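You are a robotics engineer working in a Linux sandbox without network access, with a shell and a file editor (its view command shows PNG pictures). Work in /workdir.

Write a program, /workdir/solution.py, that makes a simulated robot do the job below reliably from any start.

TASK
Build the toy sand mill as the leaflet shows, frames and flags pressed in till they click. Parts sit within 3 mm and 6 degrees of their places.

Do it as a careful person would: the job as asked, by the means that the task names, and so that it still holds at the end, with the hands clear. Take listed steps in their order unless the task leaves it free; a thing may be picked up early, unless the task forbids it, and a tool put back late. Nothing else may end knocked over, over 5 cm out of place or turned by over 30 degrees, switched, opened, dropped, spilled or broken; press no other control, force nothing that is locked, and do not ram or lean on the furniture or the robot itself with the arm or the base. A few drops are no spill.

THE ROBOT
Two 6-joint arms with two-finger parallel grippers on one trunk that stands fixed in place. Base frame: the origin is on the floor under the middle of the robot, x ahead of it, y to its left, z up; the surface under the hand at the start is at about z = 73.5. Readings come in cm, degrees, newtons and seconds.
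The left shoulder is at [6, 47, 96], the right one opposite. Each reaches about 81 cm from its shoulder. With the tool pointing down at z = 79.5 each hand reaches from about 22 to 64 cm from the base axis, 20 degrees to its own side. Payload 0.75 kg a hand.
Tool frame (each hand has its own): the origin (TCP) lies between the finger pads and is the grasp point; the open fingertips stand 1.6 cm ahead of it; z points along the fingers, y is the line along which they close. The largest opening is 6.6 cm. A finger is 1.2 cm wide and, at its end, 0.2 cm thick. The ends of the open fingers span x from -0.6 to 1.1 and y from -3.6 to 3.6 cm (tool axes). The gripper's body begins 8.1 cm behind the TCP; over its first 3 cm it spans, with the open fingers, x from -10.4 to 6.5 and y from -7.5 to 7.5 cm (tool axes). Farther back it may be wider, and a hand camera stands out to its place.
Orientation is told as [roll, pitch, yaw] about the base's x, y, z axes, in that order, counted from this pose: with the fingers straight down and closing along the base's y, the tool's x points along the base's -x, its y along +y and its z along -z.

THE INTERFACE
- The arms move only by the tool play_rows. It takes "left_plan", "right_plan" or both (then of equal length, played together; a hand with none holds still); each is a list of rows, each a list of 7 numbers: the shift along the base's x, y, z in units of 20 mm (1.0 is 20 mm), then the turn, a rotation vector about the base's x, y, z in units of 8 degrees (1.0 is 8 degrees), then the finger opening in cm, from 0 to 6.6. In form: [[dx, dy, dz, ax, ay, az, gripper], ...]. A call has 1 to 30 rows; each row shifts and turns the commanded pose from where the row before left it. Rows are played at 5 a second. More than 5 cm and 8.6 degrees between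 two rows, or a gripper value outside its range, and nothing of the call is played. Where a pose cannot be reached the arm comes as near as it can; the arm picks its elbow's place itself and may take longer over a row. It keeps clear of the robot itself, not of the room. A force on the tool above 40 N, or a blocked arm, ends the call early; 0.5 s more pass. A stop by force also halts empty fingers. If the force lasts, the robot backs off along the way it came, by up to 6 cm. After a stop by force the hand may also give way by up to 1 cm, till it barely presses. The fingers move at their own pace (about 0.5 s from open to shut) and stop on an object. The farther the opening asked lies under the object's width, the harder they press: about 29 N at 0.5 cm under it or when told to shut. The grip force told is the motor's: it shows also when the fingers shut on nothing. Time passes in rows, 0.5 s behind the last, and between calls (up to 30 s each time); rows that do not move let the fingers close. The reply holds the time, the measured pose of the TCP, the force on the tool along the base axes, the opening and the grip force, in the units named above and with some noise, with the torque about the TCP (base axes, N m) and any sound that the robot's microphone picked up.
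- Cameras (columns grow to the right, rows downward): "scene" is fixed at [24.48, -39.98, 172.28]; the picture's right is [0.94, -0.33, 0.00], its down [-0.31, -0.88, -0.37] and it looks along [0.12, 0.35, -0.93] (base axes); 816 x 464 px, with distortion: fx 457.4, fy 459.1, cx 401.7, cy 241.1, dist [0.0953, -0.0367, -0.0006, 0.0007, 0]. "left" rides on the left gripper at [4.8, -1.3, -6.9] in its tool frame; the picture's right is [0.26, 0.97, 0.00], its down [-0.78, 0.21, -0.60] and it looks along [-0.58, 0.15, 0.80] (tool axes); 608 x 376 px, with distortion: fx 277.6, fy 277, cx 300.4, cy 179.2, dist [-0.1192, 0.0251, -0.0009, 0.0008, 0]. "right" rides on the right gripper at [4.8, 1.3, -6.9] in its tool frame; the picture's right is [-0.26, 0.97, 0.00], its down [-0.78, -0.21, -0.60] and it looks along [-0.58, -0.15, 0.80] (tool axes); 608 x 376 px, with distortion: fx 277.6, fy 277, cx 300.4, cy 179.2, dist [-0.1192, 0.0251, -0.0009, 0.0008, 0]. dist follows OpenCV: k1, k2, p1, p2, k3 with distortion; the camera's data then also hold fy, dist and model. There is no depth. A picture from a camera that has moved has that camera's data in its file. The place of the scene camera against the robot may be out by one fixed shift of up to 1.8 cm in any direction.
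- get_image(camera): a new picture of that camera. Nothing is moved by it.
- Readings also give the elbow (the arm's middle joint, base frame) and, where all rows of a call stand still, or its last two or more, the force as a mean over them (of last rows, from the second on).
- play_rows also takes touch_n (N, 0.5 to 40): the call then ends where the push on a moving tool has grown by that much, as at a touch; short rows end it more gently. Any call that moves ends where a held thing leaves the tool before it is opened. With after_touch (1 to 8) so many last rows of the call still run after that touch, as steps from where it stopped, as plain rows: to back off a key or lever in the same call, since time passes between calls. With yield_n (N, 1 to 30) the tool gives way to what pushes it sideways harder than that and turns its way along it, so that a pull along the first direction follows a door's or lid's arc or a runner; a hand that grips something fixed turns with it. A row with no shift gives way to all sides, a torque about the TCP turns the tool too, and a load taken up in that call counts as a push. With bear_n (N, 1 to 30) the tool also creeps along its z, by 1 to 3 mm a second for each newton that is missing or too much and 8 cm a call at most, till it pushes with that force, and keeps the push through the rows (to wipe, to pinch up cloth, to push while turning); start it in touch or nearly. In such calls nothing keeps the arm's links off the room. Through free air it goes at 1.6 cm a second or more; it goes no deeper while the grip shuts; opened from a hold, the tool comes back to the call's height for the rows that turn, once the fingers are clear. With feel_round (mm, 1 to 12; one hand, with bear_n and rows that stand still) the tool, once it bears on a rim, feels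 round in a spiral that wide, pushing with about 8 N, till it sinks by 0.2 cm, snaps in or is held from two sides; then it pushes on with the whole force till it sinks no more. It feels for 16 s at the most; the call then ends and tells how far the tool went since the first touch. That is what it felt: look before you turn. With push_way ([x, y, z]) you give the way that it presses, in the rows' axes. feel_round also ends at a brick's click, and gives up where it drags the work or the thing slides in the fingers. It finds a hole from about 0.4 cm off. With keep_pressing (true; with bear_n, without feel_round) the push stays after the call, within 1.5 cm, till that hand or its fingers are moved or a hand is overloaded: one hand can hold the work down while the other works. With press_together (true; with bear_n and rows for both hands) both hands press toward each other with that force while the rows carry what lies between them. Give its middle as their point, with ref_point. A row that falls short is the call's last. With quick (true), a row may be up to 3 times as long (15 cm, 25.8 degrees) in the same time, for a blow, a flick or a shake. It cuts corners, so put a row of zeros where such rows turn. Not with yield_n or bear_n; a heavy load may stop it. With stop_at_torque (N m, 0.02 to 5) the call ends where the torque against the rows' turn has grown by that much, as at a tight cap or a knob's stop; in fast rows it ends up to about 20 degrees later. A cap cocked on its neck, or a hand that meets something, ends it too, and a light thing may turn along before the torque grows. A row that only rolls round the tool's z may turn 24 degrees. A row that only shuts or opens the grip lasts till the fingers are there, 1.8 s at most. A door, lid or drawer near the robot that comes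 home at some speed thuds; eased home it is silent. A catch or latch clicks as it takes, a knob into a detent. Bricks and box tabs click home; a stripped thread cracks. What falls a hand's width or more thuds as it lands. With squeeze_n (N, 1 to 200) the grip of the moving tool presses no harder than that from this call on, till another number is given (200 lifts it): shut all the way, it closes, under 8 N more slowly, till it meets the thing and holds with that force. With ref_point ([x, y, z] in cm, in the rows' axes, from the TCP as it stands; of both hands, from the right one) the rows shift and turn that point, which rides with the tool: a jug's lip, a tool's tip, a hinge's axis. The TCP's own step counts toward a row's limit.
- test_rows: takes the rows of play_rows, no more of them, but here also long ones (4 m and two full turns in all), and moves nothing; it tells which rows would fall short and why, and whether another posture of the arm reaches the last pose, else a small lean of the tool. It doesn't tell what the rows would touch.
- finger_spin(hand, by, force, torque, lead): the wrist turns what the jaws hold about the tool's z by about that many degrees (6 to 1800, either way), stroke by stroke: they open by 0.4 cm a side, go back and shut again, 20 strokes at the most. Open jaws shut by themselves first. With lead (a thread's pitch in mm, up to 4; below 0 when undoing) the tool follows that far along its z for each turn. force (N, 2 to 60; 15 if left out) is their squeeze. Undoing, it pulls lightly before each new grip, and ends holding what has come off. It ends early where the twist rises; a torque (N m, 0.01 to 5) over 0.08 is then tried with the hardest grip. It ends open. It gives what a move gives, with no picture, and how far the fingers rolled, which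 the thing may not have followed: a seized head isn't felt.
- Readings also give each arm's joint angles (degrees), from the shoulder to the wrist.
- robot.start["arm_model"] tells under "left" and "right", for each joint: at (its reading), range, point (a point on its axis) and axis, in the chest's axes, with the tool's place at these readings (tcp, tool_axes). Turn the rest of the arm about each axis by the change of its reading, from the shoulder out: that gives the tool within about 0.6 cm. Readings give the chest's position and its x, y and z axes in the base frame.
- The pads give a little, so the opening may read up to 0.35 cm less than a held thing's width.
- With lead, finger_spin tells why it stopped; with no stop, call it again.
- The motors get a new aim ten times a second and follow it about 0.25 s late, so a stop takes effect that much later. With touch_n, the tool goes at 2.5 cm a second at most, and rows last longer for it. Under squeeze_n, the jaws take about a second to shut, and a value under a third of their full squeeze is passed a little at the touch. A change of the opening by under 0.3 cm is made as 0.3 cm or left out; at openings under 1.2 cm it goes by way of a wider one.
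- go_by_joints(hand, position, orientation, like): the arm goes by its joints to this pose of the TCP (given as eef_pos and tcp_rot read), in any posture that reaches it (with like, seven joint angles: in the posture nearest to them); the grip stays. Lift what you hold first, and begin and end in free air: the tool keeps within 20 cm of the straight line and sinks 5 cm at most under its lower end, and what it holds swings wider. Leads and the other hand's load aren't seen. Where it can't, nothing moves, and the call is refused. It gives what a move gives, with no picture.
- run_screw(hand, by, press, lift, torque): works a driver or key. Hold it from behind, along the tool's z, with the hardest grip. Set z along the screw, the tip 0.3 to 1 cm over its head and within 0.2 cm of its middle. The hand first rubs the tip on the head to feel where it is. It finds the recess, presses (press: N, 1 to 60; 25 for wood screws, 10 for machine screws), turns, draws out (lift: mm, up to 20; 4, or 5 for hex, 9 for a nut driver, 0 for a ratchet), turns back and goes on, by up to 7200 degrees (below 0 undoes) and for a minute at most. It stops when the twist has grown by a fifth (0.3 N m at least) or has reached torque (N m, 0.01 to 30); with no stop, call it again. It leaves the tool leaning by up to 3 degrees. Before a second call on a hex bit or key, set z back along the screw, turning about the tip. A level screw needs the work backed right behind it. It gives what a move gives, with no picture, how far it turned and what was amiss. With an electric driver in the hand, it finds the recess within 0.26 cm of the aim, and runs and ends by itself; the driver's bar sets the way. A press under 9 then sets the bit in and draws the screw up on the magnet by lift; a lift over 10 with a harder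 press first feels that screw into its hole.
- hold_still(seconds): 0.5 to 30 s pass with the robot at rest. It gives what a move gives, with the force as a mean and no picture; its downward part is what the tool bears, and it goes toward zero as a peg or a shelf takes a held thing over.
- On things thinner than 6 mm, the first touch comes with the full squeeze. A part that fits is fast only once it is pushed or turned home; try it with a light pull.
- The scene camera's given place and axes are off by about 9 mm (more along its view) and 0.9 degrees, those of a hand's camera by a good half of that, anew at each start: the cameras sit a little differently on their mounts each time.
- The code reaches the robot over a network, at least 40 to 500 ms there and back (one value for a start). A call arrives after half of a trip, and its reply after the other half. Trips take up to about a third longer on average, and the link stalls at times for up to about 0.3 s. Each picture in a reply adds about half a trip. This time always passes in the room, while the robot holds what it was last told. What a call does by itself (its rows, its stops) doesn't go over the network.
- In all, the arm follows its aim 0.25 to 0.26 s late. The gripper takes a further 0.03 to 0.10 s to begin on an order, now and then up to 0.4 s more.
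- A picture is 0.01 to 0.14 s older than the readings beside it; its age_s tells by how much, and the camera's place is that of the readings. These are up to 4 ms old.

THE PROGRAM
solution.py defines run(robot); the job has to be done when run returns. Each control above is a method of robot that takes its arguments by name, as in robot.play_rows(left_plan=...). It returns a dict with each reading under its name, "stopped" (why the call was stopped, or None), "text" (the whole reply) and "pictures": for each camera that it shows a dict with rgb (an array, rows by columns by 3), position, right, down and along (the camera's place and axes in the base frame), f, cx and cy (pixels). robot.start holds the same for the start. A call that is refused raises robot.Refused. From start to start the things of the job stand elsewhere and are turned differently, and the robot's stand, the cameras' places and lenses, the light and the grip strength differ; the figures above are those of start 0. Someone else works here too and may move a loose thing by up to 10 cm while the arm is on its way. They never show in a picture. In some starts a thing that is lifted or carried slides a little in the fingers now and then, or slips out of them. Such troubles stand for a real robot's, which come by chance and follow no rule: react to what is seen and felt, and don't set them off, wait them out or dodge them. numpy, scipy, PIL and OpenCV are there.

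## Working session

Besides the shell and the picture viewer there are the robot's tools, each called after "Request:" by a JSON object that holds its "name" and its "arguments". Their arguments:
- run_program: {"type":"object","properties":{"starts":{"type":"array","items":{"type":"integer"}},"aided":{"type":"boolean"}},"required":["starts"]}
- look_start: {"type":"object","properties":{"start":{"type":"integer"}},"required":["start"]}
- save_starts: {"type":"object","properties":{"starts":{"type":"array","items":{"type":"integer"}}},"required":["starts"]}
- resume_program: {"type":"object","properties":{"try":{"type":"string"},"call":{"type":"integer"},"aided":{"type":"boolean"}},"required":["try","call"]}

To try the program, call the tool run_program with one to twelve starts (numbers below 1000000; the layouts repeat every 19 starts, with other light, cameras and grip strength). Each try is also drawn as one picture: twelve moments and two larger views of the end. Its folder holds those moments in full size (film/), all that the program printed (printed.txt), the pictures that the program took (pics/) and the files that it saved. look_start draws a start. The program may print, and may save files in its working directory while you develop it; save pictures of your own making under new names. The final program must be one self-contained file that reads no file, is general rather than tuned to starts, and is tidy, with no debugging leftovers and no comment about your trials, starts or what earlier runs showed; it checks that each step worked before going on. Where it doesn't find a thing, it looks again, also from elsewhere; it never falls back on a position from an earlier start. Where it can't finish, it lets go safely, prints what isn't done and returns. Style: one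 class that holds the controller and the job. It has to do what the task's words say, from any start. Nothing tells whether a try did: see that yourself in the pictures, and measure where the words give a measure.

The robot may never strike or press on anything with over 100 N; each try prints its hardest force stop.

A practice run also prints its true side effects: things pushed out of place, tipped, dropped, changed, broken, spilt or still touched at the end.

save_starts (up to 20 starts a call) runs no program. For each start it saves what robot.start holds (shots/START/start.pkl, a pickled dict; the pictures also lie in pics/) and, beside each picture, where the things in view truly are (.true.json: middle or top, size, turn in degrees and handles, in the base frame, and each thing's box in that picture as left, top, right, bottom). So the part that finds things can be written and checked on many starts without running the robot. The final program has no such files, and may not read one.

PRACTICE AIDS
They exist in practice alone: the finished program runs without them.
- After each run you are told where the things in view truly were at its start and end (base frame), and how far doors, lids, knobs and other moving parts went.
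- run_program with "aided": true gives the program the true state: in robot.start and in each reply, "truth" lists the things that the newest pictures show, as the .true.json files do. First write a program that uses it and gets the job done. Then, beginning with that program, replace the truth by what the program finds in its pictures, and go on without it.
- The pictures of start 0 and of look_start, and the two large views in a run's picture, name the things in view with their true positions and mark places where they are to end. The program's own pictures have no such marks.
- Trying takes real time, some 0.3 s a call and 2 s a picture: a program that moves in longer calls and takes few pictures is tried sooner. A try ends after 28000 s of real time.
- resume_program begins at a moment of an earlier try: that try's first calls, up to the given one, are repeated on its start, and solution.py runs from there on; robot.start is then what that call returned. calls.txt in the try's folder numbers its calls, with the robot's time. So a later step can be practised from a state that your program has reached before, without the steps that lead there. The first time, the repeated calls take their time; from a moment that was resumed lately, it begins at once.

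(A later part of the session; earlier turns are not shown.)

Request:
{"name": "run_program", "arguments": {"starts": [238,239,240,241,242,243,244,245,246,247,248,249]}}

```text
start 238: the program ran to its end; ended at 987 s after 679 calls; force stops 0; side effects: none; picture: runs/039_start238/film.png
truly, at the start (base frame, cm): blue mill basin middle [41.3, 5.4, 74.3], turned 19.0 degrees; pink catch cup middle [39.4, 28.1, 75.3], turned -16.0 degrees; large yellow wheel middle [30.0, -17.7, 78.1], turned -90.0 degrees; green mill deck middle [31.2, 43.1, 74.6], turned 19.0 degrees; small purple wheel middle [39.5, -17.6, 77.4], turned -90.0 degrees; white mill deck middle [47.6, 45.6, 74.1], turned 171.0 degrees; red mill funnel middle [37.6, -32.4, 76.9], turned -94.0 degrees; yellow mill sieve middle [47.8, -39.0, 74.8], turned -99.0 degrees; tall red frame middle [47.2, 37.0, 79.6], turned -91.0 degrees; tall red frame middle [46.9, 25.4, 79.6], turned -91.0 degrees; short orange frame middle [47.1, 31.2, 78.5], turned -91.0 degrees; short orange frame middle [46.8, 19.6, 78.5], turned -91.0 degrees; green flag middle [54.4, -28.8, 74.4], turned 117.0 degrees; green flag middle [34.7, -26.9, 74.8], turned 37.0 degrees; wheel board middle [39.5, -22.4, 76.0], turned -90.0 degrees; frame board middle [38.0, 28.5, 74.5], turned -91.0 degrees
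truly, at the end (base frame, cm): blue mill basin middle [34.4, 2.2, 74.3], turned -44.0 degrees; pink catch cup middle [34.4, 2.2, 74.8], turned -42.0 degrees; large yellow wheel middle [34.3, 2.2, 79.3], turned -43.0 degrees; green mill deck middle [34.4, 2.1, 83.7], turned -44.0 degrees; small purple wheel middle [34.4, 2.2, 87.2], turned -44.0 degrees; white mill deck middle [34.4, 2.1, 90.7], turned 136.0 degrees; red mill funnel middle [34.4, 2.0, 92.8], turned 173.0 degrees; yellow mill sieve middle [34.5, 2.0, 96.0], turned 5.0 degrees; tall red frame middle [37.5, -0.7, 79.1], turned -44.0 degrees; tall red frame middle [31.4, 5.1, 79.1], turned -44.0 degrees; short orange frame middle [37.4, -0.8, 87.2], turned -44.0 degrees; short orange frame middle [31.3, 5.0, 87.2], turned -44.0 degrees; green flag middle [38.2, -1.5, 94.7], turned -43.0 degrees; green flag middle [32.1, 4.3, 94.7], turned -45.0 degrees; frame board middle [38.0, 28.5, 74.5], turned -91.0 degrees; wheel board middle [39.0, -19.8, 76.0], turned -90.0 degrees
Trying again: the flag is in the way of the fingers.

start 239: the program ran to its end; ended at 809 s after 458 calls; force stops 0; side effects: none; picture: runs/039_start239/film.png
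truly, at the start (base frame, cm): blue mill basin middle [54.2, 5.7, 74.3], turned -84.0 degrees; pink catch cup middle [45.5, 24.9, 75.3], turned 92.0 degrees; large yellow wheel middle [34.6, -17.7, 78.1], turned -90.0 degrees; green mill deck middle [33.5, 33.6, 75.0], turned -92.0 degrees; small purple wheel middle [44.1, -17.7, 77.4], turned -90.0 degrees; white mill deck middle [42.4, 40.8, 74.9], turned 110.0 degrees; red mill funnel middle [39.7, -31.4, 76.9], turned -95.0 degrees; yellow mill sieve middle [53.0, -38.6, 74.8], turned -74.0 degrees; tall red frame middle [52.7, 37.1, 79.6], turned -92.0 degrees; tall red frame middle [52.3, 25.5, 79.6], turned -92.0 degrees; short orange frame middle [52.5, 31.3, 78.5], turned -92.0 degrees; short orange frame middle [52.0, 19.7, 78.5], turned -92.0 degrees; green flag middle [57.6, -25.7, 74.8], turned -6.0 degrees; green flag middle [46.6, -30.6, 74.8], turned 5.0 degrees; frame board middle [43.4, 28.7, 74.5], turned -92.0 degrees; wheel board middle [44.0, -22.5, 76.0], turned -90.0 degrees
truly, at the end (base frame, cm): blue mill basin middle [35.7, 2.2, 74.3], turned -42.0 degrees; pink catch cup middle [35.8, 2.2, 74.8], turned 35.0 degrees; large yellow wheel middle [35.5, 2.2, 79.3], turned -42.0 degrees; green mill deck middle [35.7, 2.2, 83.7], turned -42.0 degrees; small purple wheel middle [35.7, 2.2, 87.2], turned -41.0 degrees; white mill deck middle [35.7, 2.1, 90.7], turned 138.0 degrees; red mill funnel middle [39.7, -31.4, 76.9], turned -95.0 degrees; yellow mill sieve middle [53.0, -38.6, 74.8], turned -74.0 degrees; tall red frame middle [38.8, -0.7, 79.1], turned -43.0 degrees; tall red frame middle [32.6, 5.0, 79.1], turned -42.0 degrees; short orange frame middle [38.8, -0.6, 87.2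], turned -43.0 degrees; short orange frame middle [32.6, 5.0, 87.2], turned -42.0 degrees; green flag middle [57.6, -25.7, 74.8], turned -6.0 degrees; green flag middle [46.6, -30.6, 74.8], turned 5.0 degrees; frame board middle [43.4, 28.7, 74.5], turned -92.0 degrees; wheel board middle [44.0, -22.5, 76.0], turned -90.0 degrees
Trying again: the flag cannot be taken to its place from where it seems to lie.
Trying again: the flag cannot be taken to its place from where it seems to lie.
Trying again: the flag cannot be taken to its place from where it seems to lie.
Trying again: the flag cannot be taken to its place from where it seems to lie.
Trying again: the flag cannot be taken to its place from where it seems to lie.
Trying again: the flag cannot be taken to its place from where it seems to lie.
Trying again: the flag cannot be taken to its place from where it seems to lie.
Trying again: the flag cannot be taken to its place from where it seems to lie.
Trying again: the flag cannot be taken to its place from where it seems to lie.
Stopped: the flag did not get to its place.  Not in place: flag, flag, funnel, sieve.

start 240: the program ran to its end; ended at 944 s after 673 calls; force stops 0; side effects: none; picture: runs/039_start240/film.png
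truly, at the start (base frame, cm): blue mill basin middle [49.5, 1.1, 74.3], turned 177.0 degrees; pink catch cup middle [35.7, 15.9, 75.3], turned -18.0 degrees; large yellow wheel middle [29.6, -22.7, 78.1], turned -90.0 degrees; green mill deck middle [27.2, 29.3, 75.0], turned -83.0 degrees; small purple wheel middle [39.1, -22.7, 77.4], turned -90.0 degrees; white mill deck middle [37.2, 28.2, 75.0], turned -89.0 degrees; red mill funnel middle [36.8, -43.3, 76.0], turned -91.0 degrees; yellow mill sieve middle [40.0, -34.5, 75.7], turned -90.0 degrees; tall red frame middle [47.1, 32.7, 79.6], turned -89.0 degrees; tall red frame middle [47.4, 21.1, 79.6], turned -89.0 degrees; short orange frame middle [47.2, 26.9, 78.5], turned -89.0 degrees; short orange frame middle [47.5, 15.3, 78.5], turned -89.0 degrees; green flag middle [55.4, -39.2, 73.9], turned 175.0 degrees; green flag middle [44.0, -38.3, 74.6], turned -11.0 degrees; frame board middle [38.3, 23.8, 74.5], turned -89.0 degrees; wheel board middle [39.0, -27.5, 76.0], turned -90.0 degrees
truly, at the end (base frame, cm): blue mill basin middle [35.1, -4.4, 74.3], turned -47.0 degrees; pink catch cup middle [35.0, -4.5, 74.8], turned -41.0 degrees; large yellow wheel middle [35.1, -4.5, 79.3], turned -47.0 degrees; green mill deck middle [35.1, -4.4, 83.7], turned 134.0 degrees; small purple wheel middle [35.1, -4.2, 87.2], turned -46.0 degrees; white mill deck middle [35.1, -4.4, 90.7], turned -46.0 degrees; red mill funnel middle [35.1, -4.5, 92.8], turned -14.0 degrees; yellow mill sieve middle [35.1, -4.4, 96.0], turned 2.0 degrees; tall red frame middle [38.0, -7.4, 79.1], turned -47.0 degrees; tall red frame middle [32.2, -1.3, 79.1], turned -47.0 degrees; short orange frame middle [38.0, -7.4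, 87.2], turned -46.0 degrees; short orange frame middle [32.2, -1.4, 87.2], turned -46.0 degrees; green flag middle [32.8, -2.1, 94.7], turned -47.0 degrees; green flag middle [38.6, -8.2, 94.7], turned -47.0 degrees; wheel board middle [39.0, -27.5, 76.0], turned -90.0 degrees; frame board middle [38.3, 23.7, 74.5], turned -89.0 degrees
Trying again: the flag sits in the fingers so that it cannot be put in.

start 241: the program ran to its end; ended at 875 s after 623 calls; force stops 0; side effects: none; picture: runs/039_start241/film.png
truly, at the start (base frame, cm): blue mill basin middle [51.9, 4.2, 74.3], turned -86.0 degrees; pink catch cup middle [30.5, 23.0, 75.3], turned 47.0 degrees; large yellow wheel middle [34.6, -17.7, 78.1], turned -90.0 degrees; green mill deck middle [32.4, 39.3, 75.0], turned -80.0 degrees; small purple wheel middle [44.1, -17.7, 77.4], turned -90.0 degrees; white mill deck middle [43.4, 29.1, 75.0], turned -17.0 degrees; yellow mill sieve middle [38.3, -38.8, 74.8], turned 116.0 degrees; tall red frame middle [53.0, 37.2, 79.6], turned -90.0 degrees; tall red frame middle [53.0, 25.6, 79.6], turned -90.0 degrees; short orange frame middle [53.0, 31.4, 78.5], turned -90.0 degrees; short orange frame middle [53.0, 19.8, 78.5], turned -90.0 degrees; green flag middle [58.7, -14.4, 74.5], turned 114.0 degrees; green flag middle [42.6, -28.0, 74.8], turned -41.0 degrees; frame board middle [44.0, 28.5, 74.5], turned -90.0 degrees; wheel board middle [44.0, -22.5, 76.0], turned -90.0 degrees
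truly, at the end (base frame, cm): blue mill basin middle [35.4, 1.1, 74.3], turned -46.0 degrees; pink catch cup middle [35.4, 0.9, 74.8], turned 45.0 degrees; large yellow wheel middle [35.3, 1.1, 79.3], turned -47.0 degrees; green mill deck middle [35.3, 1.0, 83.7], turned -46.0 degrees; small purple wheel middle [35.3, 1.1, 87.2], turned -47.0 degrees; white mill deck middle [35.3, 1.0, 90.7], turned -46.0 degrees; red mill funnel middle [35.3, 1.1, 92.8], turned 35.0 degrees; yellow mill sieve middle [35.4, 1.0, 96.0], turned -94.0 degrees; tall red frame middle [38.3, -2.0, 79.1], turned -47.0 degrees; tall red frame middle [32.5, 4.1, 79.1], turned -46.0 degrees; short orange frame middle [38.2, -2.0, 87.2], turned -46.0 degrees; short orange frame middle [32.5, 4.1, 87.2], turned -46.0 degrees; green flag middle [33.1, 3.4, 94.7], turned -47.0 degrees; green flag middle [38.9, -2.7, 94.7], turned -46.0 degrees; frame board middle [44.0, 28.5, 74.5], turned -90.0 degrees; wheel board middle [44.0, -22.6, 76.0], turned -90.0 degrees

start 242: the program ran to its end; ended at 952 s after 655 calls; force stops 0; side effects: none; picture: runs/039_start242/film.png
truly, at the start (base frame, cm): blue mill basin middle [54.8, -2.2, 74.3], turned 158.0 degrees; pink catch cup middle [44.2, 12.3, 75.3], turned -45.0 degrees; large yellow wheel middle [31.9, -26.4, 78.1], turned -79.0 degrees; green mill deck middle [37.4, 28.0, 75.0], turned -94.0 degrees; small purple wheel middle [41.2, -24.5, 77.4], turned -79.0 degrees; white mill deck middle [49.8, 40.6, 74.1], turned 167.0 degrees; red mill funnel middle [36.1, -46.2, 75.4], turned 21.0 degrees; yellow mill sieve middle [50.3, -41.3, 75.3], turned -180.0 degrees; tall red frame middle [53.0, 32.2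, 79.6], turned -90.0 degrees; tall red frame middle [53.0, 20.6, 79.6], turned -90.0 degrees; short orange frame middle [53.0, 26.4, 78.5], turned -90.0 degrees; short orange frame middle [53.0, 14.8, 78.5], turned -90.0 degrees; green flag middle [64.7, -22.0, 73.9], turned -88.0 degrees; green flag middle [41.5, -33.3, 74.8], turned -86.0 degrees; frame board middle [44.0, 23.5, 74.5], turned -90.0 degrees; wheel board middle [42.1, -29.2, 76.0], turned -79.0 degrees
truly, at the end (base frame, cm): blue mill basin middle [35.6, -3.3, 74.3], turned -45.0 degrees; pink catch cup middle [35.7, -3.4, 74.8], turned -44.0 degrees; large yellow wheel middle [35.6, -3.3, 79.3], turned -45.0 degrees; green mill deck middle [35.6, -3.3, 83.7], turned -45.0 degrees; small purple wheel middle [35.5, -3.1, 87.2], turned -45.0 degrees; white mill deck middle [35.6, -3.3, 90.7], turned 135.0 degrees; red mill funnel middle [35.6, -3.3, 92.8], turned -42.0 degrees; yellow mill sieve middle [35.6, -3.2, 96.0], turned -31.0 degrees; tall red frame middle [38.6, -6.3, 79.1], turned -46.0 degrees; tall red frame middle [32.7, -0.4, 79.1], turned -45.0 degrees; short orange frame middle [38.6, -6.2, 87.2], turned -45.0 degrees; short orange frame middle [32.7, -0.3, 87.2], turned -45.0 degrees; green flag middle [33.3, -1.0, 94.7], turned -46.0 degrees; green flag middle [39.3, -7.0, 94.7], turned -46.0 degrees; wheel board middle [42.1, -29.2, 76.0], turned -79.0 degrees; frame board middle [44.0, 23.5, 74.5], turned -90.0 degrees

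start 243: the program ran to its end; ended at 538 s after 385 calls; force stops 0; side effects: none; picture: runs/039_start243/film.png
truly, at the start (base frame, cm): blue mill basin middle [44.9, -0.9, 74.3], turned 116.0 degrees; pink catch cup middle [38.5, 14.5, 75.3], turned -88.0 degrees; large yellow wheel middle [34.6, -22.7, 78.1], turned -90.0 degrees; green mill deck middle [39.3, 34.7, 75.0], turned -65.0 degrees; small purple wheel middle [44.1, -22.7, 77.4], turned -90.0 degrees; white mill deck middle [54.3, 39.9, 74.1], turned -5.0 degrees; red mill funnel middle [35.5, -34.5, 77.2], turned -90.0 degrees; yellow mill sieve middle [36.5, -44.0, 74.8], turned -40.0 degrees; tall red frame middle [53.0, 32.2, 79.6], turned -90.0 degrees; tall red frame middle [53.0, 20.6, 79.6], turned -90.0 degrees; short orange frame middle [53.0, 26.4, 78.5], turned -90.0 degrees; short orange frame middle [53.0, 14.8, 78.5], turned -90.0 degrees; green flag middle [62.9, -25.0, 73.9], turned 33.0 degrees; green flag middle [45.3, -35.2, 74.8], turned -112.0 degrees; frame board middle [44.0, 23.5, 74.5], turned -90.0 degrees; wheel board middle [44.0, -27.5, 76.0], turned -90.0 degrees
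truly, at the end (base frame, cm): blue mill basin middle [34.1, -4.2, 74.3], turned -46.0 degrees; pink catch cup middle [34.0, -4.2, 74.8], turned -132.0 degrees; large yellow wheel middle [34.0, -4.1, 79.3], turned -46.0 degrees; green mill deck middle [34.1, -4.2, 83.7], turned -46.0 degrees; small purple wheel middle [39.3, -15.7, 77.0], turned -83.0 degrees; white mill deck middle [54.3, 39.9, 74.1], turned -5.0 degrees; red mill funnel middle [35.5, -34.5, 77.2], turned -90.0 degrees; yellow mill sieve middle [36.5, -44.0, 74.8], turned -40.0 degrees; tall red frame middle [37.0, -7.2, 79.1], turned -46.0 degrees; tall red frame middle [31.1, -1.1, 79.1], turned -46.0 degrees; short orange frame middle [37.0, -7.2, 87.2], turned -46.0 degrees; short orange frame middle [31.2, -1.1, 87.2], turned -46.0 degrees; green flag middle [62.9, -25.0, 73.9], turned 33.0 degrees; green flag middle [45.3, -35.2, 74.8], turned -112.0 degrees; wheel board middle [44.0, -27.5, 76.0], turned -90.0 degrees; frame board middle [44.0, 23.5, 74.5], turned -90.0 degrees
Trying again: the right arm stopped short: stopped in row 9 (right hand): the held thing left the tool; the commanded pose is now the measured one.
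Trying again: the purple wheel cannot be taken to its place from where it seems to lie.
Trying again: the purple wheel cannot be taken to its place from where it seems to lie.
Trying again: the purple wheel cannot be taken to its place from where it seems to lie.
Trying again: the purple wheel cannot be taken to its place from where it seems to lie.
Trying again: the purple wheel cannot be taken to its place from where it seems to lie.
Trying again: the purple wheel cannot be taken to its place from where it seems to lie.
Trying again: the purple wheel cannot be taken to its place from where it seems to lie.
Trying again: the purple wheel cannot be taken to its place from where it seems to lie.
Stopped: the purple wheel did not get to its place.  Not in place: purple wheel, white deck, flag, flag, funnel, sieve.

start 244: the program ran to its end; ended at 993 s after 674 calls; force stops 0; side effects: none; picture: runs/039_start244/film.png
truly, at the start (base frame, cm): blue mill basin middle [47.0, -2.7, 74.3], turned 145.0 degrees; pink catch cup middle [37.4, 14.7, 75.3], turned 145.0 degrees; large yellow wheel middle [35.5, -22.6, 78.1], turned -89.0 degrees; green mill deck middle [34.0, 38.8, 74.8], turned -68.0 degrees; small purple wheel middle [45.0, -22.4, 77.4], turned -89.0 degrees; white mill deck middle [45.2, 32.4, 75.0], turned 105.0 degrees; red mill funnel middle [37.0, -38.7, 76.9], turned -173.0 degrees; yellow mill sieve middle [50.1, -44.0, 74.8], turned -100.0 degrees; tall red frame middle [52.9, 32.9, 79.6], turned -93.0 degrees; tall red frame middle [52.3, 21.3, 79.6], turned -93.0 degrees; short orange frame middle [52.6, 27.1, 78.5], turned -93.0 degrees; short orange frame middle [52.1, 15.5, 78.5], turned -93.0 degrees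; green flag middle [62.1, -38.9, 73.9], turned 176.0 degrees; green flag middle [46.4, -31.5, 74.8], turned -117.0 degrees; wheel board middle [45.1, -27.2, 76.0], turned -89.0 degrees; frame board middle [43.5, 24.7, 74.5], turned -93.0 degrees
truly, at the end (base frame, cm): blue mill basin middle [35.0, -3.9, 74.3], turned -46.0 degrees; pink catch cup middle [34.9, -3.8, 74.8], turned 158.0 degrees; large yellow wheel middle [34.9, -3.9, 79.3], turned -47.0 degrees; green mill deck middle [35.0, -3.8, 83.7], turned 134.0 degrees; small purple wheel middle [35.0, -3.9, 87.2], turned -46.0 degrees; white mill deck middle [35.0, -3.8, 90.7], turned 134.0 degrees; red mill funnel middle [35.1, -3.8, 92.8], turned -91.0 degrees; yellow mill sieve middle [35.1, -3.8, 96.0], turned 20.0 degrees; tall red frame middle [37.9, -6.9, 79.1], turned -46.0 degrees; tall red frame middle [32.0, -0.9, 79.1], turned -46.0 degrees; short orange frame middle [32.0, -0.8, 87.2], turned -46.0 degrees; short orange frame middle [37.9, -6.8, 87.2], turned -47.0 degrees; green flag middle [32.8, -1.5, 94.7], turned -47.0 degrees; green flag middle [38.6, -7.5, 94.7], turned -46.0 degrees; wheel board middle [45.0, -27.3, 76.0], turned -89.0 degrees; frame board middle [43.5, 24.7, 74.5], turned -93.0 degrees
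Trying again: the sieve is no longer where it was.

start 245: the program ran to its end; ended at 918 s after 665 calls; force stops 0; side effects: none; picture: runs/039_start245/film.png
truly, at the start (base frame, cm): blue mill basin middle [53.3, 4.5, 74.3], turned 23.0 degrees; pink catch cup middle [34.0, 28.2, 75.3], turned 170.0 degrees; large yellow wheel middle [34.6, -17.7, 78.1], turned -90.0 degrees; green mill deck middle [33.3, 39.0, 75.0], turned -131.0 degrees; small purple wheel middle [44.1, -17.7, 77.4], turned -90.0 degrees; white mill deck middle [43.0, 33.0, 75.0], turned -90.0 degrees; red mill funnel middle [35.4, -33.2, 76.9], turned -139.0 degrees; yellow mill sieve middle [45.0, -29.5, 75.7], turned -90.0 degrees; tall red frame middle [53.0, 37.2, 79.6], turned -90.0 degrees; tall red frame middle [53.0, 25.6, 79.6], turned -90.0 degrees; short orange frame middle [53.0, 31.4, 78.5], turned -90.0 degrees; short orange frame middle [53.0, 19.8, 78.5], turned -90.0 degrees; green flag middle [61.8, -22.4, 73.9], turned -145.0 degrees; green flag middle [55.2, -35.2, 74.3], turned -55.0 degrees; frame board middle [44.0, 28.5, 74.5], turned -90.0 degrees; wheel board middle [44.0, -22.5, 76.0], turned -90.0 degrees
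truly, at the end (base frame, cm): blue mill basin middle [34.8, 1.7, 74.3], turned -46.0 degrees; pink catch cup middle [34.9, 1.6, 74.8], turned 180.0 degrees; large yellow wheel middle [34.8, 1.7, 79.3], turned -47.0 degrees; green mill deck middle [34.8, 1.7, 83.7], turned 134.0 degrees; small purple wheel middle [34.8, 1.7, 87.2], turned -46.0 degrees; white mill deck middle [34.7, 1.7, 90.7], turned -46.0 degrees; red mill funnel middle [34.7, 1.7, 92.8], turned 120.0 degrees; yellow mill sieve middle [34.7, 1.7, 96.0], turned -29.0 degrees; tall red frame middle [37.7, -1.4, 79.1], turned -46.0 degrees; tall red frame middle [31.9, 4.7, 79.1], turned -46.0 degrees; short orange frame middle [37.7, -1.3, 87.2], turned -46.0 degrees; short orange frame middle [31.8, 4.7, 87.2], turned -46.0 degrees; green flag middle [32.5, 4.0, 94.7], turned -46.0 degrees; green flag middle [38.4, -2.0, 94.7], turned -45.0 degrees; frame board middle [44.0, 28.5, 74.5], turned -90.0 degrees; wheel board middle [43.9, -22.6, 76.0], turned -90.0 degrees
Trying again: the sieve is no longer where it was.

start 246: the program ran to its end; ended at 955 s after 717 calls; force stops 0; side effects: none; picture: runs/039_start246/film.png
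truly, at the start (base frame, cm): blue mill basin middle [49.3, 0.4, 74.3], turned -100.0 degrees; pink catch cup middle [34.6, 15.6, 75.3], turned 154.0 degrees; large yellow wheel middle [30.1, -22.6, 78.1], turned -89.0 degrees; green mill deck middle [27.4, 29.4, 75.0], turned -89.0 degrees; small purple wheel middle [39.6, -22.5, 77.4], turned -89.0 degrees; white mill deck middle [35.2, 39.8, 74.7], turned -86.0 degrees; red mill funnel middle [32.5, -43.7, 76.0], turned 177.0 degrees; yellow mill sieve middle [45.8, -40.6, 75.4], turned -48.0 degrees; tall red frame middle [46.3, 34.0, 79.6], turned -89.0 degrees; tall red frame middle [46.5, 22.4, 79.6], turned -89.0 degrees; short orange frame middle [46.4, 28.2, 78.5], turned -89.0 degrees; short orange frame middle [46.6, 16.6, 78.5], turned -89.0 degrees; green flag middle [56.5, -36.6, 73.9], turned -166.0 degrees; green flag middle [45.8, -32.4, 74.8], turned 172.0 degrees; wheel board middle [39.6, -27.3, 76.0], turned -89.0 degrees; frame board middle [37.5, 25.1, 74.5], turned -89.0 degrees
truly, at the end (base frame, cm): blue mill basin middle [34.9, -3.8, 74.3], turned -45.0 degrees; pink catch cup middle [34.8, -3.7, 74.8], turned 66.0 degrees; large yellow wheel middle [34.9, -3.9, 79.3], turned -46.0 degrees; green mill deck middle [34.9, -3.7, 83.7], turned -45.0 degrees; small purple wheel middle [34.8, -3.7, 87.2], turned -45.0 degrees; white mill deck middle [34.9, -3.7, 90.7], turned 135.0 degrees; red mill funnel middle [34.8, -3.7, 92.8], turned 104.0 degrees; yellow mill sieve middle [34.7, -3.6, 96.0], turned -8.0 degrees; tall red frame middle [37.8, -6.8, 79.1], turned -45.0 degrees; tall red frame middle [31.9, -0.8, 79.1], turned -45.0 degrees; short orange frame middle [31.9, -0.8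, 87.2], turned -45.0 degrees; short orange frame middle [37.9, -6.7, 87.2], turned -45.0 degrees; green flag middle [32.6, -1.4, 94.7], turned -45.0 degrees; green flag middle [38.5, -7.4, 94.7], turned -45.0 degrees; wheel board middle [39.6, -27.3, 76.0], turned -89.0 degrees; frame board middle [37.5, 25.1, 74.5], turned -89.0 degrees
Trying again: the right arm stopped short: stopped in row 1 (right hand): the held thing left the tool; the commanded pose is now the measured one.
Trying again: the left arm stopped short: stopped in row 5 (left hand): the held thing left the tool; the commanded pose is now the measured one.
Trying again: the left arm stopped short: stopped in row 12 (left hand): the held thing left the tool; the commanded pose is now the measured one.

start 247: the program ran to its end; ended at 921 s after 649 calls; force stops 0; side effects: none; picture: runs/039_start247/film.png
truly, at the start (base frame, cm): blue mill basin middle [46.7, -7.2, 74.3], turned -16.0 degrees; pink catch cup middle [42.4, 12.7, 75.3], turned -171.0 degrees; large yellow wheel middle [34.6, -27.7, 78.1], turned -90.0 degrees; green mill deck middle [31.9, 24.0, 75.0], turned 103.0 degrees; small purple wheel middle [44.1, -27.7, 77.4], turned -90.0 degrees; white mill deck middle [44.1, 29.7, 75.0], turned -95.0 degrees; red mill funnel middle [35.5, -39.5, 77.2], turned -90.0 degrees; yellow mill sieve middle [48.2, -40.4, 75.7], turned 5.0 degrees; tall red frame middle [53.0, 27.2, 79.6], turned -90.0 degrees; tall red frame middle [53.0, 15.6, 79.6], turned -90.0 degrees; short orange frame middle [53.0, 21.4, 78.5], turned -90.0 degrees; short orange frame middle [53.0, 9.8, 78.5], turned -90.0 degrees; green flag middle [58.4, -36.1, 74.5], turned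 7.0 degrees; green flag middle [42.8, -44.4, 74.4], turned 34.0 degrees; wheel board middle [44.0, -32.5, 76.0], turned -90.0 degrees; frame board middle [44.0, 18.5, 74.5], turned -90.0 degrees
truly, at the end (base frame, cm): blue mill basin middle [35.0, -5.1, 74.3], turned -46.0 degrees; pink catch cup middle [35.1, -5.0, 74.8], turned 174.0 degrees; large yellow wheel middle [35.1, -5.2, 79.3], turned -46.0 degrees; green mill deck middle [35.0, -5.0, 83.7], turned 134.0 degrees; small purple wheel middle [35.0, -5.1, 87.2], turned -47.0 degrees; white mill deck middle [35.1, -5.1, 90.7], turned -46.0 degrees; red mill funnel middle [35.2, -5.1, 92.8], turned -2.0 degrees; yellow mill sieve middle [35.1, -5.1, 96.0], turned 110.0 degrees; tall red frame middle [37.9, -8.1, 79.1], turned -46.0 degrees; tall red frame middle [32.1, -2.0, 79.1], turned -46.0 degrees; short orange frame middle [37.9, -8.1, 87.2], turned -46.0 degrees; short orange frame middle [32.1, -2.0, 87.2], turned -46.0 degrees; green flag middle [32.8, -2.7, 94.7], turned -47.0 degrees; green flag middle [38.7, -8.8, 94.7], turned -47.0 degrees; wheel board middle [44.0, -32.5, 76.0], turned -90.0 degrees; frame board middle [44.1, 18.5, 74.5], turned -90.0 degrees

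start 248: the program ran to its end; ended at 1021 s after 665 calls; force stops 0; side effects: none; picture: runs/039_start248/film.png
truly, at the start (base frame, cm): blue mill basin middle [49.7, -7.0, 74.3], turned -28.0 degrees; pink catch cup middle [45.9, 7.3, 75.3], turned 28.0 degrees; large yellow wheel middle [40.3, -26.7, 78.1], turned -93.0 degrees; green mill deck middle [38.9, 18.4, 75.0], turned 139.0 degrees; small purple wheel middle [49.8, -27.2, 77.4], turned -93.0 degrees; white mill deck middle [50.5, 26.0, 75.0], turned -99.0 degrees; red mill funnel middle [40.6, -38.5, 77.2], turned -93.0 degrees; yellow mill sieve middle [59.1, -43.2, 75.7], turned 49.0 degrees; tall red frame middle [58.0, 27.2, 79.6], turned -90.0 degrees; tall red frame middle [58.0, 15.6, 79.6], turned -90.0 degrees; short orange frame middle [58.0, 21.4, 78.5], turned -90.0 degrees; short orange frame middle [58.0, 9.8, 78.5], turned -90.0 degrees; green flag middle [64.2, -31.4, 74.8], turned -176.0 degrees; green flag middle [48.1, -50.0, 73.9], turned -139.0 degrees; wheel board middle [49.5, -32.0, 76.0], turned -93.0 degrees
truly, at the end (base frame, cm): blue mill basin middle [36.6, -5.1, 74.3], turned -45.0 degrees; pink catch cup middle [36.7, -5.2, 74.8], turned 12.0 degrees; large yellow wheel middle [36.5, -5.1, 79.3], turned -45.0 degrees; green mill deck middle [36.5, -5.1, 83.7], turned 134.0 degrees; small purple wheel middle [36.5, -5.1, 87.2], turned -46.0 degrees; white mill deck middle [36.6, -5.1, 90.7], turned -46.0 degrees; red mill funnel middle [36.6, -5.2, 92.8], turned 1.0 degrees; yellow mill sieve middle [36.6, -5.2, 96.0], turned -161.0 degrees; tall red frame middle [39.5, -8.1, 79.1], turned -46.0 degrees; tall red frame middle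 [33.6, -2.1, 79.1], turned -46.0 degrees; short orange frame middle [33.6, -2.1, 87.2], turned -46.0 degrees; short orange frame middle [39.5, -8.1, 87.2], turned -46.0 degrees; green flag middle [34.3, -2.8, 94.7], turned -47.0 degrees; green flag middle [40.2, -8.8, 94.7], turned -45.0 degrees; wheel board middle [49.5, -32.0, 76.0], turned -93.0 degrees; frame board middle [49.0, 18.5, 74.5], turned -90.0 degrees

start 249: the program ran to its end; ended at 883 s after 671 calls; force stops 0; side effects: none; picture: runs/039_start249/film.png
truly, at the start (base frame, cm): blue mill basin middle [44.5, -6.4, 74.3], turned 162.0 degrees; pink catch cup middle [33.0, 9.0, 75.3], turned 155.0 degrees; large yellow wheel middle [33.0, -30.3, 78.1], turned -84.0 degrees; green mill deck middle [31.7, 23.7, 75.0], turned -93.0 degrees; small purple wheel middle [42.5, -29.4, 77.4], turned -84.0 degrees; white mill deck middle [40.7, 23.2, 75.0], turned -93.0 degrees; red mill funnel middle [53.6, -46.7, 76.0], turned -107.0 degrees; yellow mill sieve middle [41.0, -47.9, 75.3], turned -84.0 degrees; tall red frame middle [50.9, 26.8, 79.6], turned -93.0 degrees; tall red frame middle [50.2, 15.2, 79.6], turned -93.0 degrees; short orange frame middle [50.5, 21.0, 78.5], turned -93.0 degrees; short orange frame middle [49.9, 9.4, 78.5], turned -93.0 degrees; green flag middle [55.8, -22.4, 74.3], turned 36.0 degrees; green flag middle [49.8, -35.4, 74.8], turned -172.0 degrees; frame board middle [41.4, 18.7, 74.5], turned -93.0 degrees; wheel board middle [42.9, -34.2, 76.0], turned -84.0 degrees
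truly, at the end (base frame, cm): blue mill basin middle [35.7, -5.1, 74.3], turned -45.0 degrees; pink catch cup middle [35.5, -5.1, 74.8], turned 166.0 degrees; large yellow wheel middle [35.7, -5.1, 79.3], turned -45.0 degrees; green mill deck middle [35.7, -5.0, 83.7], turned -45.0 degrees; small purple wheel middle [35.6, -4.9, 87.2], turned -45.0 degrees; white mill deck middle [35.6, -4.9, 90.7], turned -45.0 degrees; red mill funnel middle [35.7, -5.0, 92.8], turned 71.0 degrees; yellow mill sieve middle [35.7, -5.0, 96.0], turned -10.0 degrees; tall red frame middle [38.6, -8.0, 79.1], turned -45.0 degrees; tall red frame middle [32.7, -2.1, 79.1], turned -45.0 degrees; short orange frame middle [32.7, -2.0, 87.2], turned -45.0 degrees; short orange frame middle [38.6, -8.0, 87.2], turned -45.0 degrees; green flag middle [33.4, -2.6, 94.7], turned -45.0 degrees; green flag middle [39.3, -8.6, 94.7], turned -45.0 degrees; wheel board middle [42.9, -34.1, 76.0], turned -84.0 degrees; frame board middle [41.4, 18.7, 74.5], turned -93.0 degrees
```

```bash
cd /workdir; cat tmp/mont.py; cat dev.py | head -80; for s in 238 239 243; do ls runs/039_start$s/pics | grep png | wc -l; done; ls runs/039_start239/pics | tail -4; cat runs/039_start239/pics/$(ls runs/039_start239/pics | grep json | tail -1)
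```

```text
import sys,cv2,numpy as np,os
run=sys.argv[1]; C=int(os.environ.get('C',3)); S=float(os.environ.get('S',0.7))
ims=[]
for n in sys.argv[2:]:
    import glob
    f=glob.glob(f'runs/{run}/pics/{int(n):03d}_*.png')[0]
    im=cv2.imread(f); im=cv2.resize(im,None,fx=S,fy=S,interpolation=cv2.INTER_AREA)
    cv2.putText(im,os.path.basename(f),(5,15),0,0.5,(0,255,255),1); ims.append(im)
while len(ims)%C: ims.append(ims[0]*0)
cv2.imwrite('tmp/m.png',np.vstack([np.hstack(ims[i:i+C]) for i in range(0,len(ims),C)]))
import glob,pickle,json,sys,time,os
for _f in sorted(glob.glob('/workdir/src/*.py')): exec(compile(open(_f).read(),_f,'exec'))
exec(open('/workdir/devtools.py').read())
177
133
114
502_right.json
502_right.png
505_right.json
505_right.png
{"position": [42.81, -39.18, 93.42], "right": [-0.9308, 0.3651, -0.0172], "down": [0.2895, 0.7653, 0.5749], "along": [0.2231, 0.5301, -0.8181], "f": 277.6, "cx": 300.4, "cy": 179.2, "fy": 277.0, "dist": [-0.1192, 0.0251, -0.0009, 0.0008, 0], "model": "radial", "age_s": 0.102}
```

```bash
cd /workdir && cat src/d_parts.py
```

```text
# ------------------------------------------------------------------------------------- parts

Z_TO_X = np.array([[0.0, 0, 1], [1, 0, 0], [0, 1, 0]])
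SPAN = 4.2      # Distance of the frames and of the flags from the middle of the mill.
PEG = 1.76      # Distance of a frame's pegs from its middle.
PENNANT = 0.2   # Thickness of a pennant.
DECK = 1.2      # Thickness of a deck.
RIM = 0.3       # Thickness of the basin's rim.
TABLE = 73.5
BOARD, BOARD_HALF = 0.9, (14, 11.5)     # The two boards on which the parts are laid out.
# Holes on the boards in which parts can stand.
FRAME_STANDS = [(9, y, 2.1) for y in (-8.7, -2.9, 2.9, 8.7)]
FLAG_STANDS = (10, -SPAN, 2.1), (10, SPAN, 2.1)
FUNNEL_STAND = -8.5, -7, 2.3


def off_the_clutter(points):
    """How far points, counted from the middle of the boards, are from the tubs, the leaflet and the side walls."""
    x, y, z = points[:, 0], np.abs(points[:, 1]), points[:, 2]
    tubs, leaflet = (11 - x, 42.5 - y, z - 11), (23 + 0.4 * z - x, y - 22, z - 28)
    return np.min([np.max(tubs, 0), np.max(leaflet, 0), 61.5 - y], 0)


def box(half_x, half_y, low, high, x=0.0, y=0.0, holes=()):
    return block(rectangle(half_x, half_y, low, x, y), rectangle(half_x, half_y, high, x, y), blind=holes)


def slot_hole(half_x, half_y, top, bottom, x=0.0, y=0.0):
    return [rectangle(half_x, half_y, z, x, y) for z in (top, bottom)]


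def round_hole(radius, top, bottom, x=0.0, y=0.0, count=14):
    return [circle(radius, z, x, count) + y * Y for z in (top, bottom)]


def basin_faces():
    profile = (0.5, 0), (0.1, 0.25), (0, 1.3), (0.22, 1.3), (0.42, 0.65), (0.57, 0.46), (0.82, 0.4)
    faces = loft([rounded(8.5 - inset, 6 - inset, 2 - inset, z) for inset, z in profile])
    for x in (-SPAN, SPAN):
        faces += box(1.1, 2.59, 0.4, 1.6, x, holes=[slot_hole(0.53, 1.04, 1.6, 0.55, x)])
    return faces + lathe([(2.19, 0.4), (2.19, 0.9), (2.1, 0.9), (2.1, 0.401)])


def frame_faces(height, slot):
    half = [(2.2, 0), (2.2, height), (0.78, height), (0.38, height - 0.6), (0.38, slot)]
    faces = placed(plate(np.array(half + [(-y, z) for y, z in half[::-1]]), 0.395), Z_TO_X)
    for y in (-PEG, PEG):
        faces += loft([rectangle(size, size, height + z, 0, y) for size, z in ((0.35, 0), (0.35, 0.7), (0.22, 0.9))])
    return faces + loft([rectangle(size, size + 0.5, z) for size, z in ((0.26, -0.9), (0.39, -0.73), (0.39, 0))])


def deck_faces(sockets):
    holes = [slot_hole(0.53, 0.53, DECK, 0, x, y) for x in (-SPAN, SPAN) for y in (-PEG, PEG)]
    holes.append(round_hole(1.05, DECK, 0, count=20))
    return block(rectangle(5.6, 2.6, 0), rectangle(5.6, 2.6, DECK), holes, sockets)


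def wheel_faces(radius):
    faces = lathe([(0.3, -4.9), (0.3, -3.6), (0.65, -3.6), (0.65, 3.6), (0.3, 3.6), (0.3, 4.9)], 14)
    for z in (-1.3, 1.15):
        faces += lathe([(radius, z), (radius, z + 0.15)])
    return placed(faces, Z_TO_X)


def funnel_faces():
    return lathe([(0.76, -1.1), (0.85, -0.9), (0.85, 0), (1.4, 0), (1.4, 0.4), (0.87, 0.4), (2.9, 2.7), (2.9, 4.0),
                  (2.65, 4.0), (2.65, 2.8), (0.62, 0.5)])


def sieve_faces():
    faces = lathe([(2.37, -0.8), (2.5, 0), (2.9, 0), (2.9, 0.3), (2.18, 0.3), (2.15, -0.7)])
    return faces + lathe([(0.6, -0.7), (0.6, 1.82), (0.52, 1.9)], 16)


def flag_faces():
    faces = lathe([(0.22, -0.9), (0.29, -0.75), (0.29, 0), (0.63, 0), (0.63, 0.3), (0.29, 0.3), (0.29, 7.53)], 14)
    return faces + placed(plate(np.array([(0.29, 5.46), (2.54, 6.44), (0.29, 7.35)]), PENNANT / 2), turn(90 * X))


def frame_board_faces():
    faces = box(*BOARD_HALF, 0, BOARD)
    for x, y, z in FRAME_STANDS:
        faces += box(2.5, 1.2, BOARD, z, x, y, [slot_hole(1.04, 0.53, z, 1.05, x, y)])
    return faces


def wheel_board_faces():
    x, y, z = FUNNEL_STAND
    faces = box(*BOARD_HALF, 0, BOARD) + box(2, 2, BOARD, z, x, y, [round_hole(1.05, z, 1, x, y)])
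    faces += box(1.2, 6.5, BOARD, 2.1, 10, 0, [round_hole(0.44, z, 1, x, y) for x, y, z in FLAG_STANDS])
    for x, top in ((-9.5, 5.1), (0, 4.4)):
        for y in (4.8 - SPAN, 4.8 + SPAN):
            faces += box(1.2, 0.4, BOARD, top, x, y)
    return faces


def grip(point, yaw, tilt, depth, width, cost=0.0, final=True, roll=0):
    """A way to hold a part: the pads close on `point`, which lies `depth` behind the fingertips.

    With no yaw and no roll they close along the part's y, and a tilt lowers the hand's camera.
    A grip that is not final serves to get a part to where it can be taken anew, but not to its place.
    """
    tool = pose(point, turn(roll * X) @ attitude(yaw, tilt)) @ pose((-0.3, 0, depth - FINGERTIP))
    return SimpleNamespace(tool=tool, width=width, cost=cost + min((tilt / 35) ** 2, 3), final=final)


def kind(name, colour, faces, grips=(), entry=0.9, foot=-0.9, axis=None, flips=True, rests=(), core=None, clicks=False):
    """What there is to know of one kind of part.

    entry: how far it sinks into its place.  foot: height of what enters first.
    axis: about which it is round.  flips: whether half a turn about its z leaves it the same.
    rests: rotation vectors of the ways it can lie other than upright.  core: a mesh that hides.
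    """
    spins = [np.eye(3)] if axis is None else [turn(axis * spin) for spin in range(0, 360, 15)]
    twins = spins + [spin @ turn(180 * Z) for spin in spins if flips and axis is not Z]
    return SimpleNamespace(
        name=name, colour=colour, mesh=mesh(faces), cloud=cloud_of(faces), core=core and mesh(core), grips=grips,
        entry=entry, foot=foot * Z, axis=axis, flips=flips, twins=[pose(rotation=twin) for twin in twins],
        rests=[0 * Z, *rests], clicks=clicks)


def frame_kind(colour, height, slot):
    grips = [grip((height - 1.3) * Z, 0, tilt, 1.0, 4.4) for tilt in range(-45, 46, 5)]
    grips += [grip((height - 2.0) * Z, 0, tilt, 0.1, 4.4) for tilt in (-60, -50, 50, 60)]
    for sign in (-1, 1):
        grips += [grip(height / 2 * Z, 0, sign * tilt, 0.15, 4.4, final=False) for tilt in (70, 90, 110)]
        grips += [grip((0, 1.3, height - 1.6), -sign * 90, sign * tilt, 0.6, 0.8, final=False) for tilt in (40, 55, 68)]
    return kind(colour + " frame", colour, frame_faces(height, slot), grips, rests=[90 * Y, 90 * X], clicks=True)


def deck_kind(colour, sockets):
    """A deck that has fallen on its top or on its edge is stood on end, and then laid down the right way."""
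    grips = [grip((x, 0, 0.75), 0, tilt, 0.45, 5.2, abs(x)) for tilt in range(-40, 41, 5) for x in (0, -1.5, 1.5)]
    grips += [grip(point, 0, tilt, 0.45, width, 2, False, roll) for tilt in (-55, -45, -35, 35, 45, 55)
              for point, width, roll in ((0.75 * Z, 5.2, 0), (0.45 * Z, 5.2, 180), ((0, -1.6, 0.6), DECK, 90))]
    return kind(colour + " deck", colour, deck_faces(sockets), grips, foot=0, rests=[180 * X, 90 * X, 89 * Y])


def wheel_kind(colour, radius, entry):
    grips = [grip((radius / 2 + 0.5) * Z, 90, 0, radius / 2 - 0.55, 2.6)]
    core = placed(lathe([(radius - 0.1, -1.15), (radius - 0.1, 1.15)]), Z_TO_X)
    return kind(colour + " wheel", colour, wheel_faces(radius), grips, entry, 0, X, rests=[12 * radius * Y], core=core)


def flag_grips():
    """Grips on the pole, to stand a flag up, and grips on the pennant, whose flat sides fix how it is turned."""
    across = [side + roll for side in (90, 270) for roll in range(-30, 31, 15)]
    on_pole = [grip(height * Z, yaw, sign * tilt, 0.25, 0.6, height / 3 + 3 * (sign < 0 and tilt < 70), False)
               for height, yaw, tilt, sign in product((1.6, 4.2), across, (49, 60, 75, 90, 105, 120), (-1, 1))]
    return on_pole + [grip((1.3, 0, 6.4), yaw, tilt, 0.4, PENNANT, cost) for yaw, tilt, cost in (
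        (180, 0, 3), (180, 10, 1), (180, 20, 0), (180, 30, 0), (0, 0, 3), (0, -10, 3))]


def basin_grips():
    """Grips on a socket, to carry the basin, and grips on the rim, to draw it nearer."""
    grips = [grip((x, 0, 1.2), yaw, tilt, 0.45, width, width / 10) for x in (-SPAN, SPAN)
             for yaw, width in ((0, 5.2), (180, 5.2), (90, 2.2), (-90, 2.2)) for tilt in TILTS]
    for x, y, yaw, tilt in product((-1, 1), (-1, 1), range(0, 360, 90), (15, 30, 45)):
        point = (8.35 * x, 3.5 * y, 1.1) if yaw % 180 else (6 * x, 5.85 * y, 1.1)
        grips.append(grip(point, yaw, tilt, 0.3, RIM, 8, False))
    return grips


TILTS = range(-40, 41, 10)
KINDS = {each.name: each for each in (
    kind("frame board", "wood", frame_board_faces(), flips=False),
    kind("wheel board", "wood", wheel_board_faces(), flips=False),
    kind("basin", "blue", basin_faces(), basin_grips(), entry=1.0, foot=0),
    kind("cup", "pink", lathe([(1.78, 0), (2.1, 1.8), (1.86, 1.8), (1.62, 0.32)]), entry=0.5, foot=0, axis=Z,
         rests=[180 * X, 80 * X], grips=[grip(1.6 * Z, 0, tilt, 0.7, 4.2) for tilt in TILTS]),
    frame_kind("red", 8.0, 3.9),
    frame_kind("orange", 5.8, 2.6),
    deck_kind("green", [slot_hole(0.53, 1.04, DECK, 0.2, x) for x in (-SPAN, SPAN)]),
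    deck_kind("white", [round_hole(0.44, DECK, 0.2, x) for x in (-SPAN, SPAN)]),
    wheel_kind("yellow", 3.0, 5.0),
    wheel_kind("purple", 2.3, 4.2),
    kind("funnel", "red", funnel_faces(), entry=1.1, foot=-1.1, axis=Z, rests=[60 * X, 90 * X, 180 * X],
         grips=[grip(3.35 * Z, 0, tilt, 0.7, 5.8) for tilt in range(-100, 101, 10)]),
    kind("sieve", "yellow", sieve_faces(), entry=0.8, foot=-0.8, axis=Z, rests=[145 * X],
         grips=[grip(1.3 * Z, 0, tilt, 0.6, 1.2) for tilt in TILTS]),
    kind("flag", "green", flag_faces(), flag_grips(), flips=False, clicks=True,
         rests=[92 * X, -92 * X, 75 * Y, -92 * Y]),
)}

# The leaflet's steps: each part, its height over the basin's bottom, and what it sits on.
# The basin's label is at its -y, and the pennants point to its +x.
LEAFLET = (
    ("cup", 0.4, "basin"),
    ("red frame", 1.6, "basin"),
    ("yellow wheel", 5.8, "red frame"),
    ("green deck", 9.6, "red frame"),
    ("orange frame", 10.8, "green deck"),
    ("purple wheel", 13.7, "orange frame"),
    ("white deck", 16.6, "orange frame"),
    ("flag", 17.8, "white deck"),
    ("funnel", 17.8, "white deck"),
    ("sieve", 21.8, "funnel"),
)


def levelled(its_kind, place):
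    """The pose of a round part, spun so that one of its cross axes is level."""
    if its_kind.axis is None:
        return place
    axis = place[:3, :3] @ its_kind.axis
    level = unit(np.cross(Z, axis) if abs(axis[2]) < 0.99 else np.cross(axis, X))
    columns = (np.cross(level, axis), level, axis) if its_kind.axis is Z else (axis, level, np.cross(axis, level))
    return pose(place[:3, 3], np.array(columns).T)


def squared(place, normal):
    """A flag's pose, spun so that its pennant lies flat on a surface.  If it stands on edge, always to one side."""
    pole = place[:3, 2]
    pennant = unit(np.cross(normal, pole))
    pennant *= np.copysign(1, pennant @ place[:3, 0] + 0.5)
    return pose(place[:3, 3], np.array([pennant, np.cross(pole, pennant), pole]).T)


def nearest_twin(its_kind, place, wanted):
    """Of the poses that look the same as this one, that which is turned most like the wanted one."""
    twin = max((place @ twin for twin in its_kind.twins), key=lambda each: np.trace(each[:3, :3].T @ wanted[:3, :3]))
    if its_kind.axis is None:
        return twin
    lean = swing(wanted[:3, :3] @ its_kind.axis, twin[:3, :3] @ its_kind.axis)
    return pose(place[:3, 3], turn(lean) @ wanted[:3, :3])


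def misfit(its_kind, place, wanted):
    """How far, in cm and degrees, the middle of a part is from where it is wanted."""
    twin, middle = nearest_twin(its_kind, place, wanted), pose(its_kind.mesh.middle)
    return norm(offset(twin @ middle, wanted @ middle).reshape(2, 3), axis=1)


def thing(its_kind, its_pose, base=None):
    """A part or a board.  If it rides on a base, the basin or a hand, its pose is in the base's axes."""
    return SimpleNamespace(kind=its_kind, pose=its_pose, base=base, seat=None, lost=False, stiffness=None, hand=None)


def fingers_at(tool, width, length):
    """The ends of a hand's fingers, as a thing to be fitted."""
    return thing(SimpleNamespace(name="fingers", mesh=finger_mesh(width, (length, 0)), colour="black", core=None), tool)


def carrier_of(part, view=None):
    """Pose of what the part rides on, now or at the time of a view."""
    if part.base is None:
        return np.eye(4)
    return view.tools[part.base.hand] if view and part.base.hand else part.base.pose


def place_of(part, view=None):
    return carrier_of(part, view) @ part.pose


def middle_of(part):
    return apply(place_of(part), part.kind.mesh.middle)


def foot_of(part):
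    return apply(part.pose, part.kind.foot)


def off_board(board, points):
    """How far each point lies outside a board's edge."""
    return (np.abs(apply(inv(board.pose), points)[:, :2]) - BOARD_HALF).max(1)


def floor_under(boards, points, inset=-0.15):
    """Height of the table or of a board under each point."""
    return TABLE + BOARD * np.any([off_board(board, points) < -inset for board in boards], 0)


def attach(part, base):
    place = place_of(part)
    part.base = base
    part.pose = inv(carrier_of(part)) @ place
```

```bash
cd /workdir && A=$(ls runs/039_start239/pics | grep png | tail -6 | cut -c1-3); B=$(ls runs/039_start243/pics | grep png | tail -6 | cut -c1-3); echo $A / $B; C=3 S=0.75 python tmp/mont.py 039_start239 $A; cp tmp/m.png tmp/m1.png; C=3 S=0.75 python tmp/mont.py 039_start243 $B; cp tmp/m.png tmp/m2.png; cat tmp/vf.py | head -40
```

```text
494 496 498 500 502 505 / 411 413 415 417 419 421
import sys; sys.path.insert(0,'/workdir')
from dev import *
exec(open('/workdir/devwrap.py').read())
class Refused(Exception): pass
import __main__; __main__.Refused=Refused
class Run:
    def __init__(s,run):
        s.d=glob.glob(f'/workdir/runs/{run}')[0]; s.R=load(s.d); s.G=[r for r in s.R if r[0]=='get_image']; s.off=[]; s.f=open(s.d+'/fits.pkl','rb')
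        try:
            while True: o=s.f.tell(); KU(s.f).load(); s.off.append(o)
        except Exception: pass
    def view(s,l):
        v=make_view(pic(s.G[l.pic]),l.arm.white,l.first)
        add_hands(v,l.arm.hand,dict(l.tools,**{l.arm.hand:l.first@inv(l.arm.mount)}),l.widths)
        vars(v).update(vars(l)); return v
    def fit(s,k):
        s.f.seek(s.off[k]); n,L,parts,a=KU(s.f).load(); return [s.view(l) for l in L],parts,a
    def state(s,tag):
        b=MillBuilder.__new__(MillBuilder); vars(b).update(KU(open(f'{s.d}/state_{tag}.pkl','rb')).load()); return b
if __name__=='__main__':
    ims=[]; size=int(os.environ.get('S',400)); cols=int(os.environ.get('C',4))
    for a in sys.argv[1:]:
        if '_' in a: r=Run(a); continue
        V,P,A=r.fit(int(a.strip('br')))
        if 'b' not in a: fit(V,P,*A); print(a,P[-1].kind.name,'%.2f'%P[-1].score,ps(place_of(P[-1],V[-1])))
        for v in V: ims.append(draw(v,P,size,None if os.environ.get('ALL') else [P[-1]],a+v.arm.hand[0],int(os.environ.get('PAD',15)),raw='r' in a))
    sheet(ims,min(cols,len(ims)))
```

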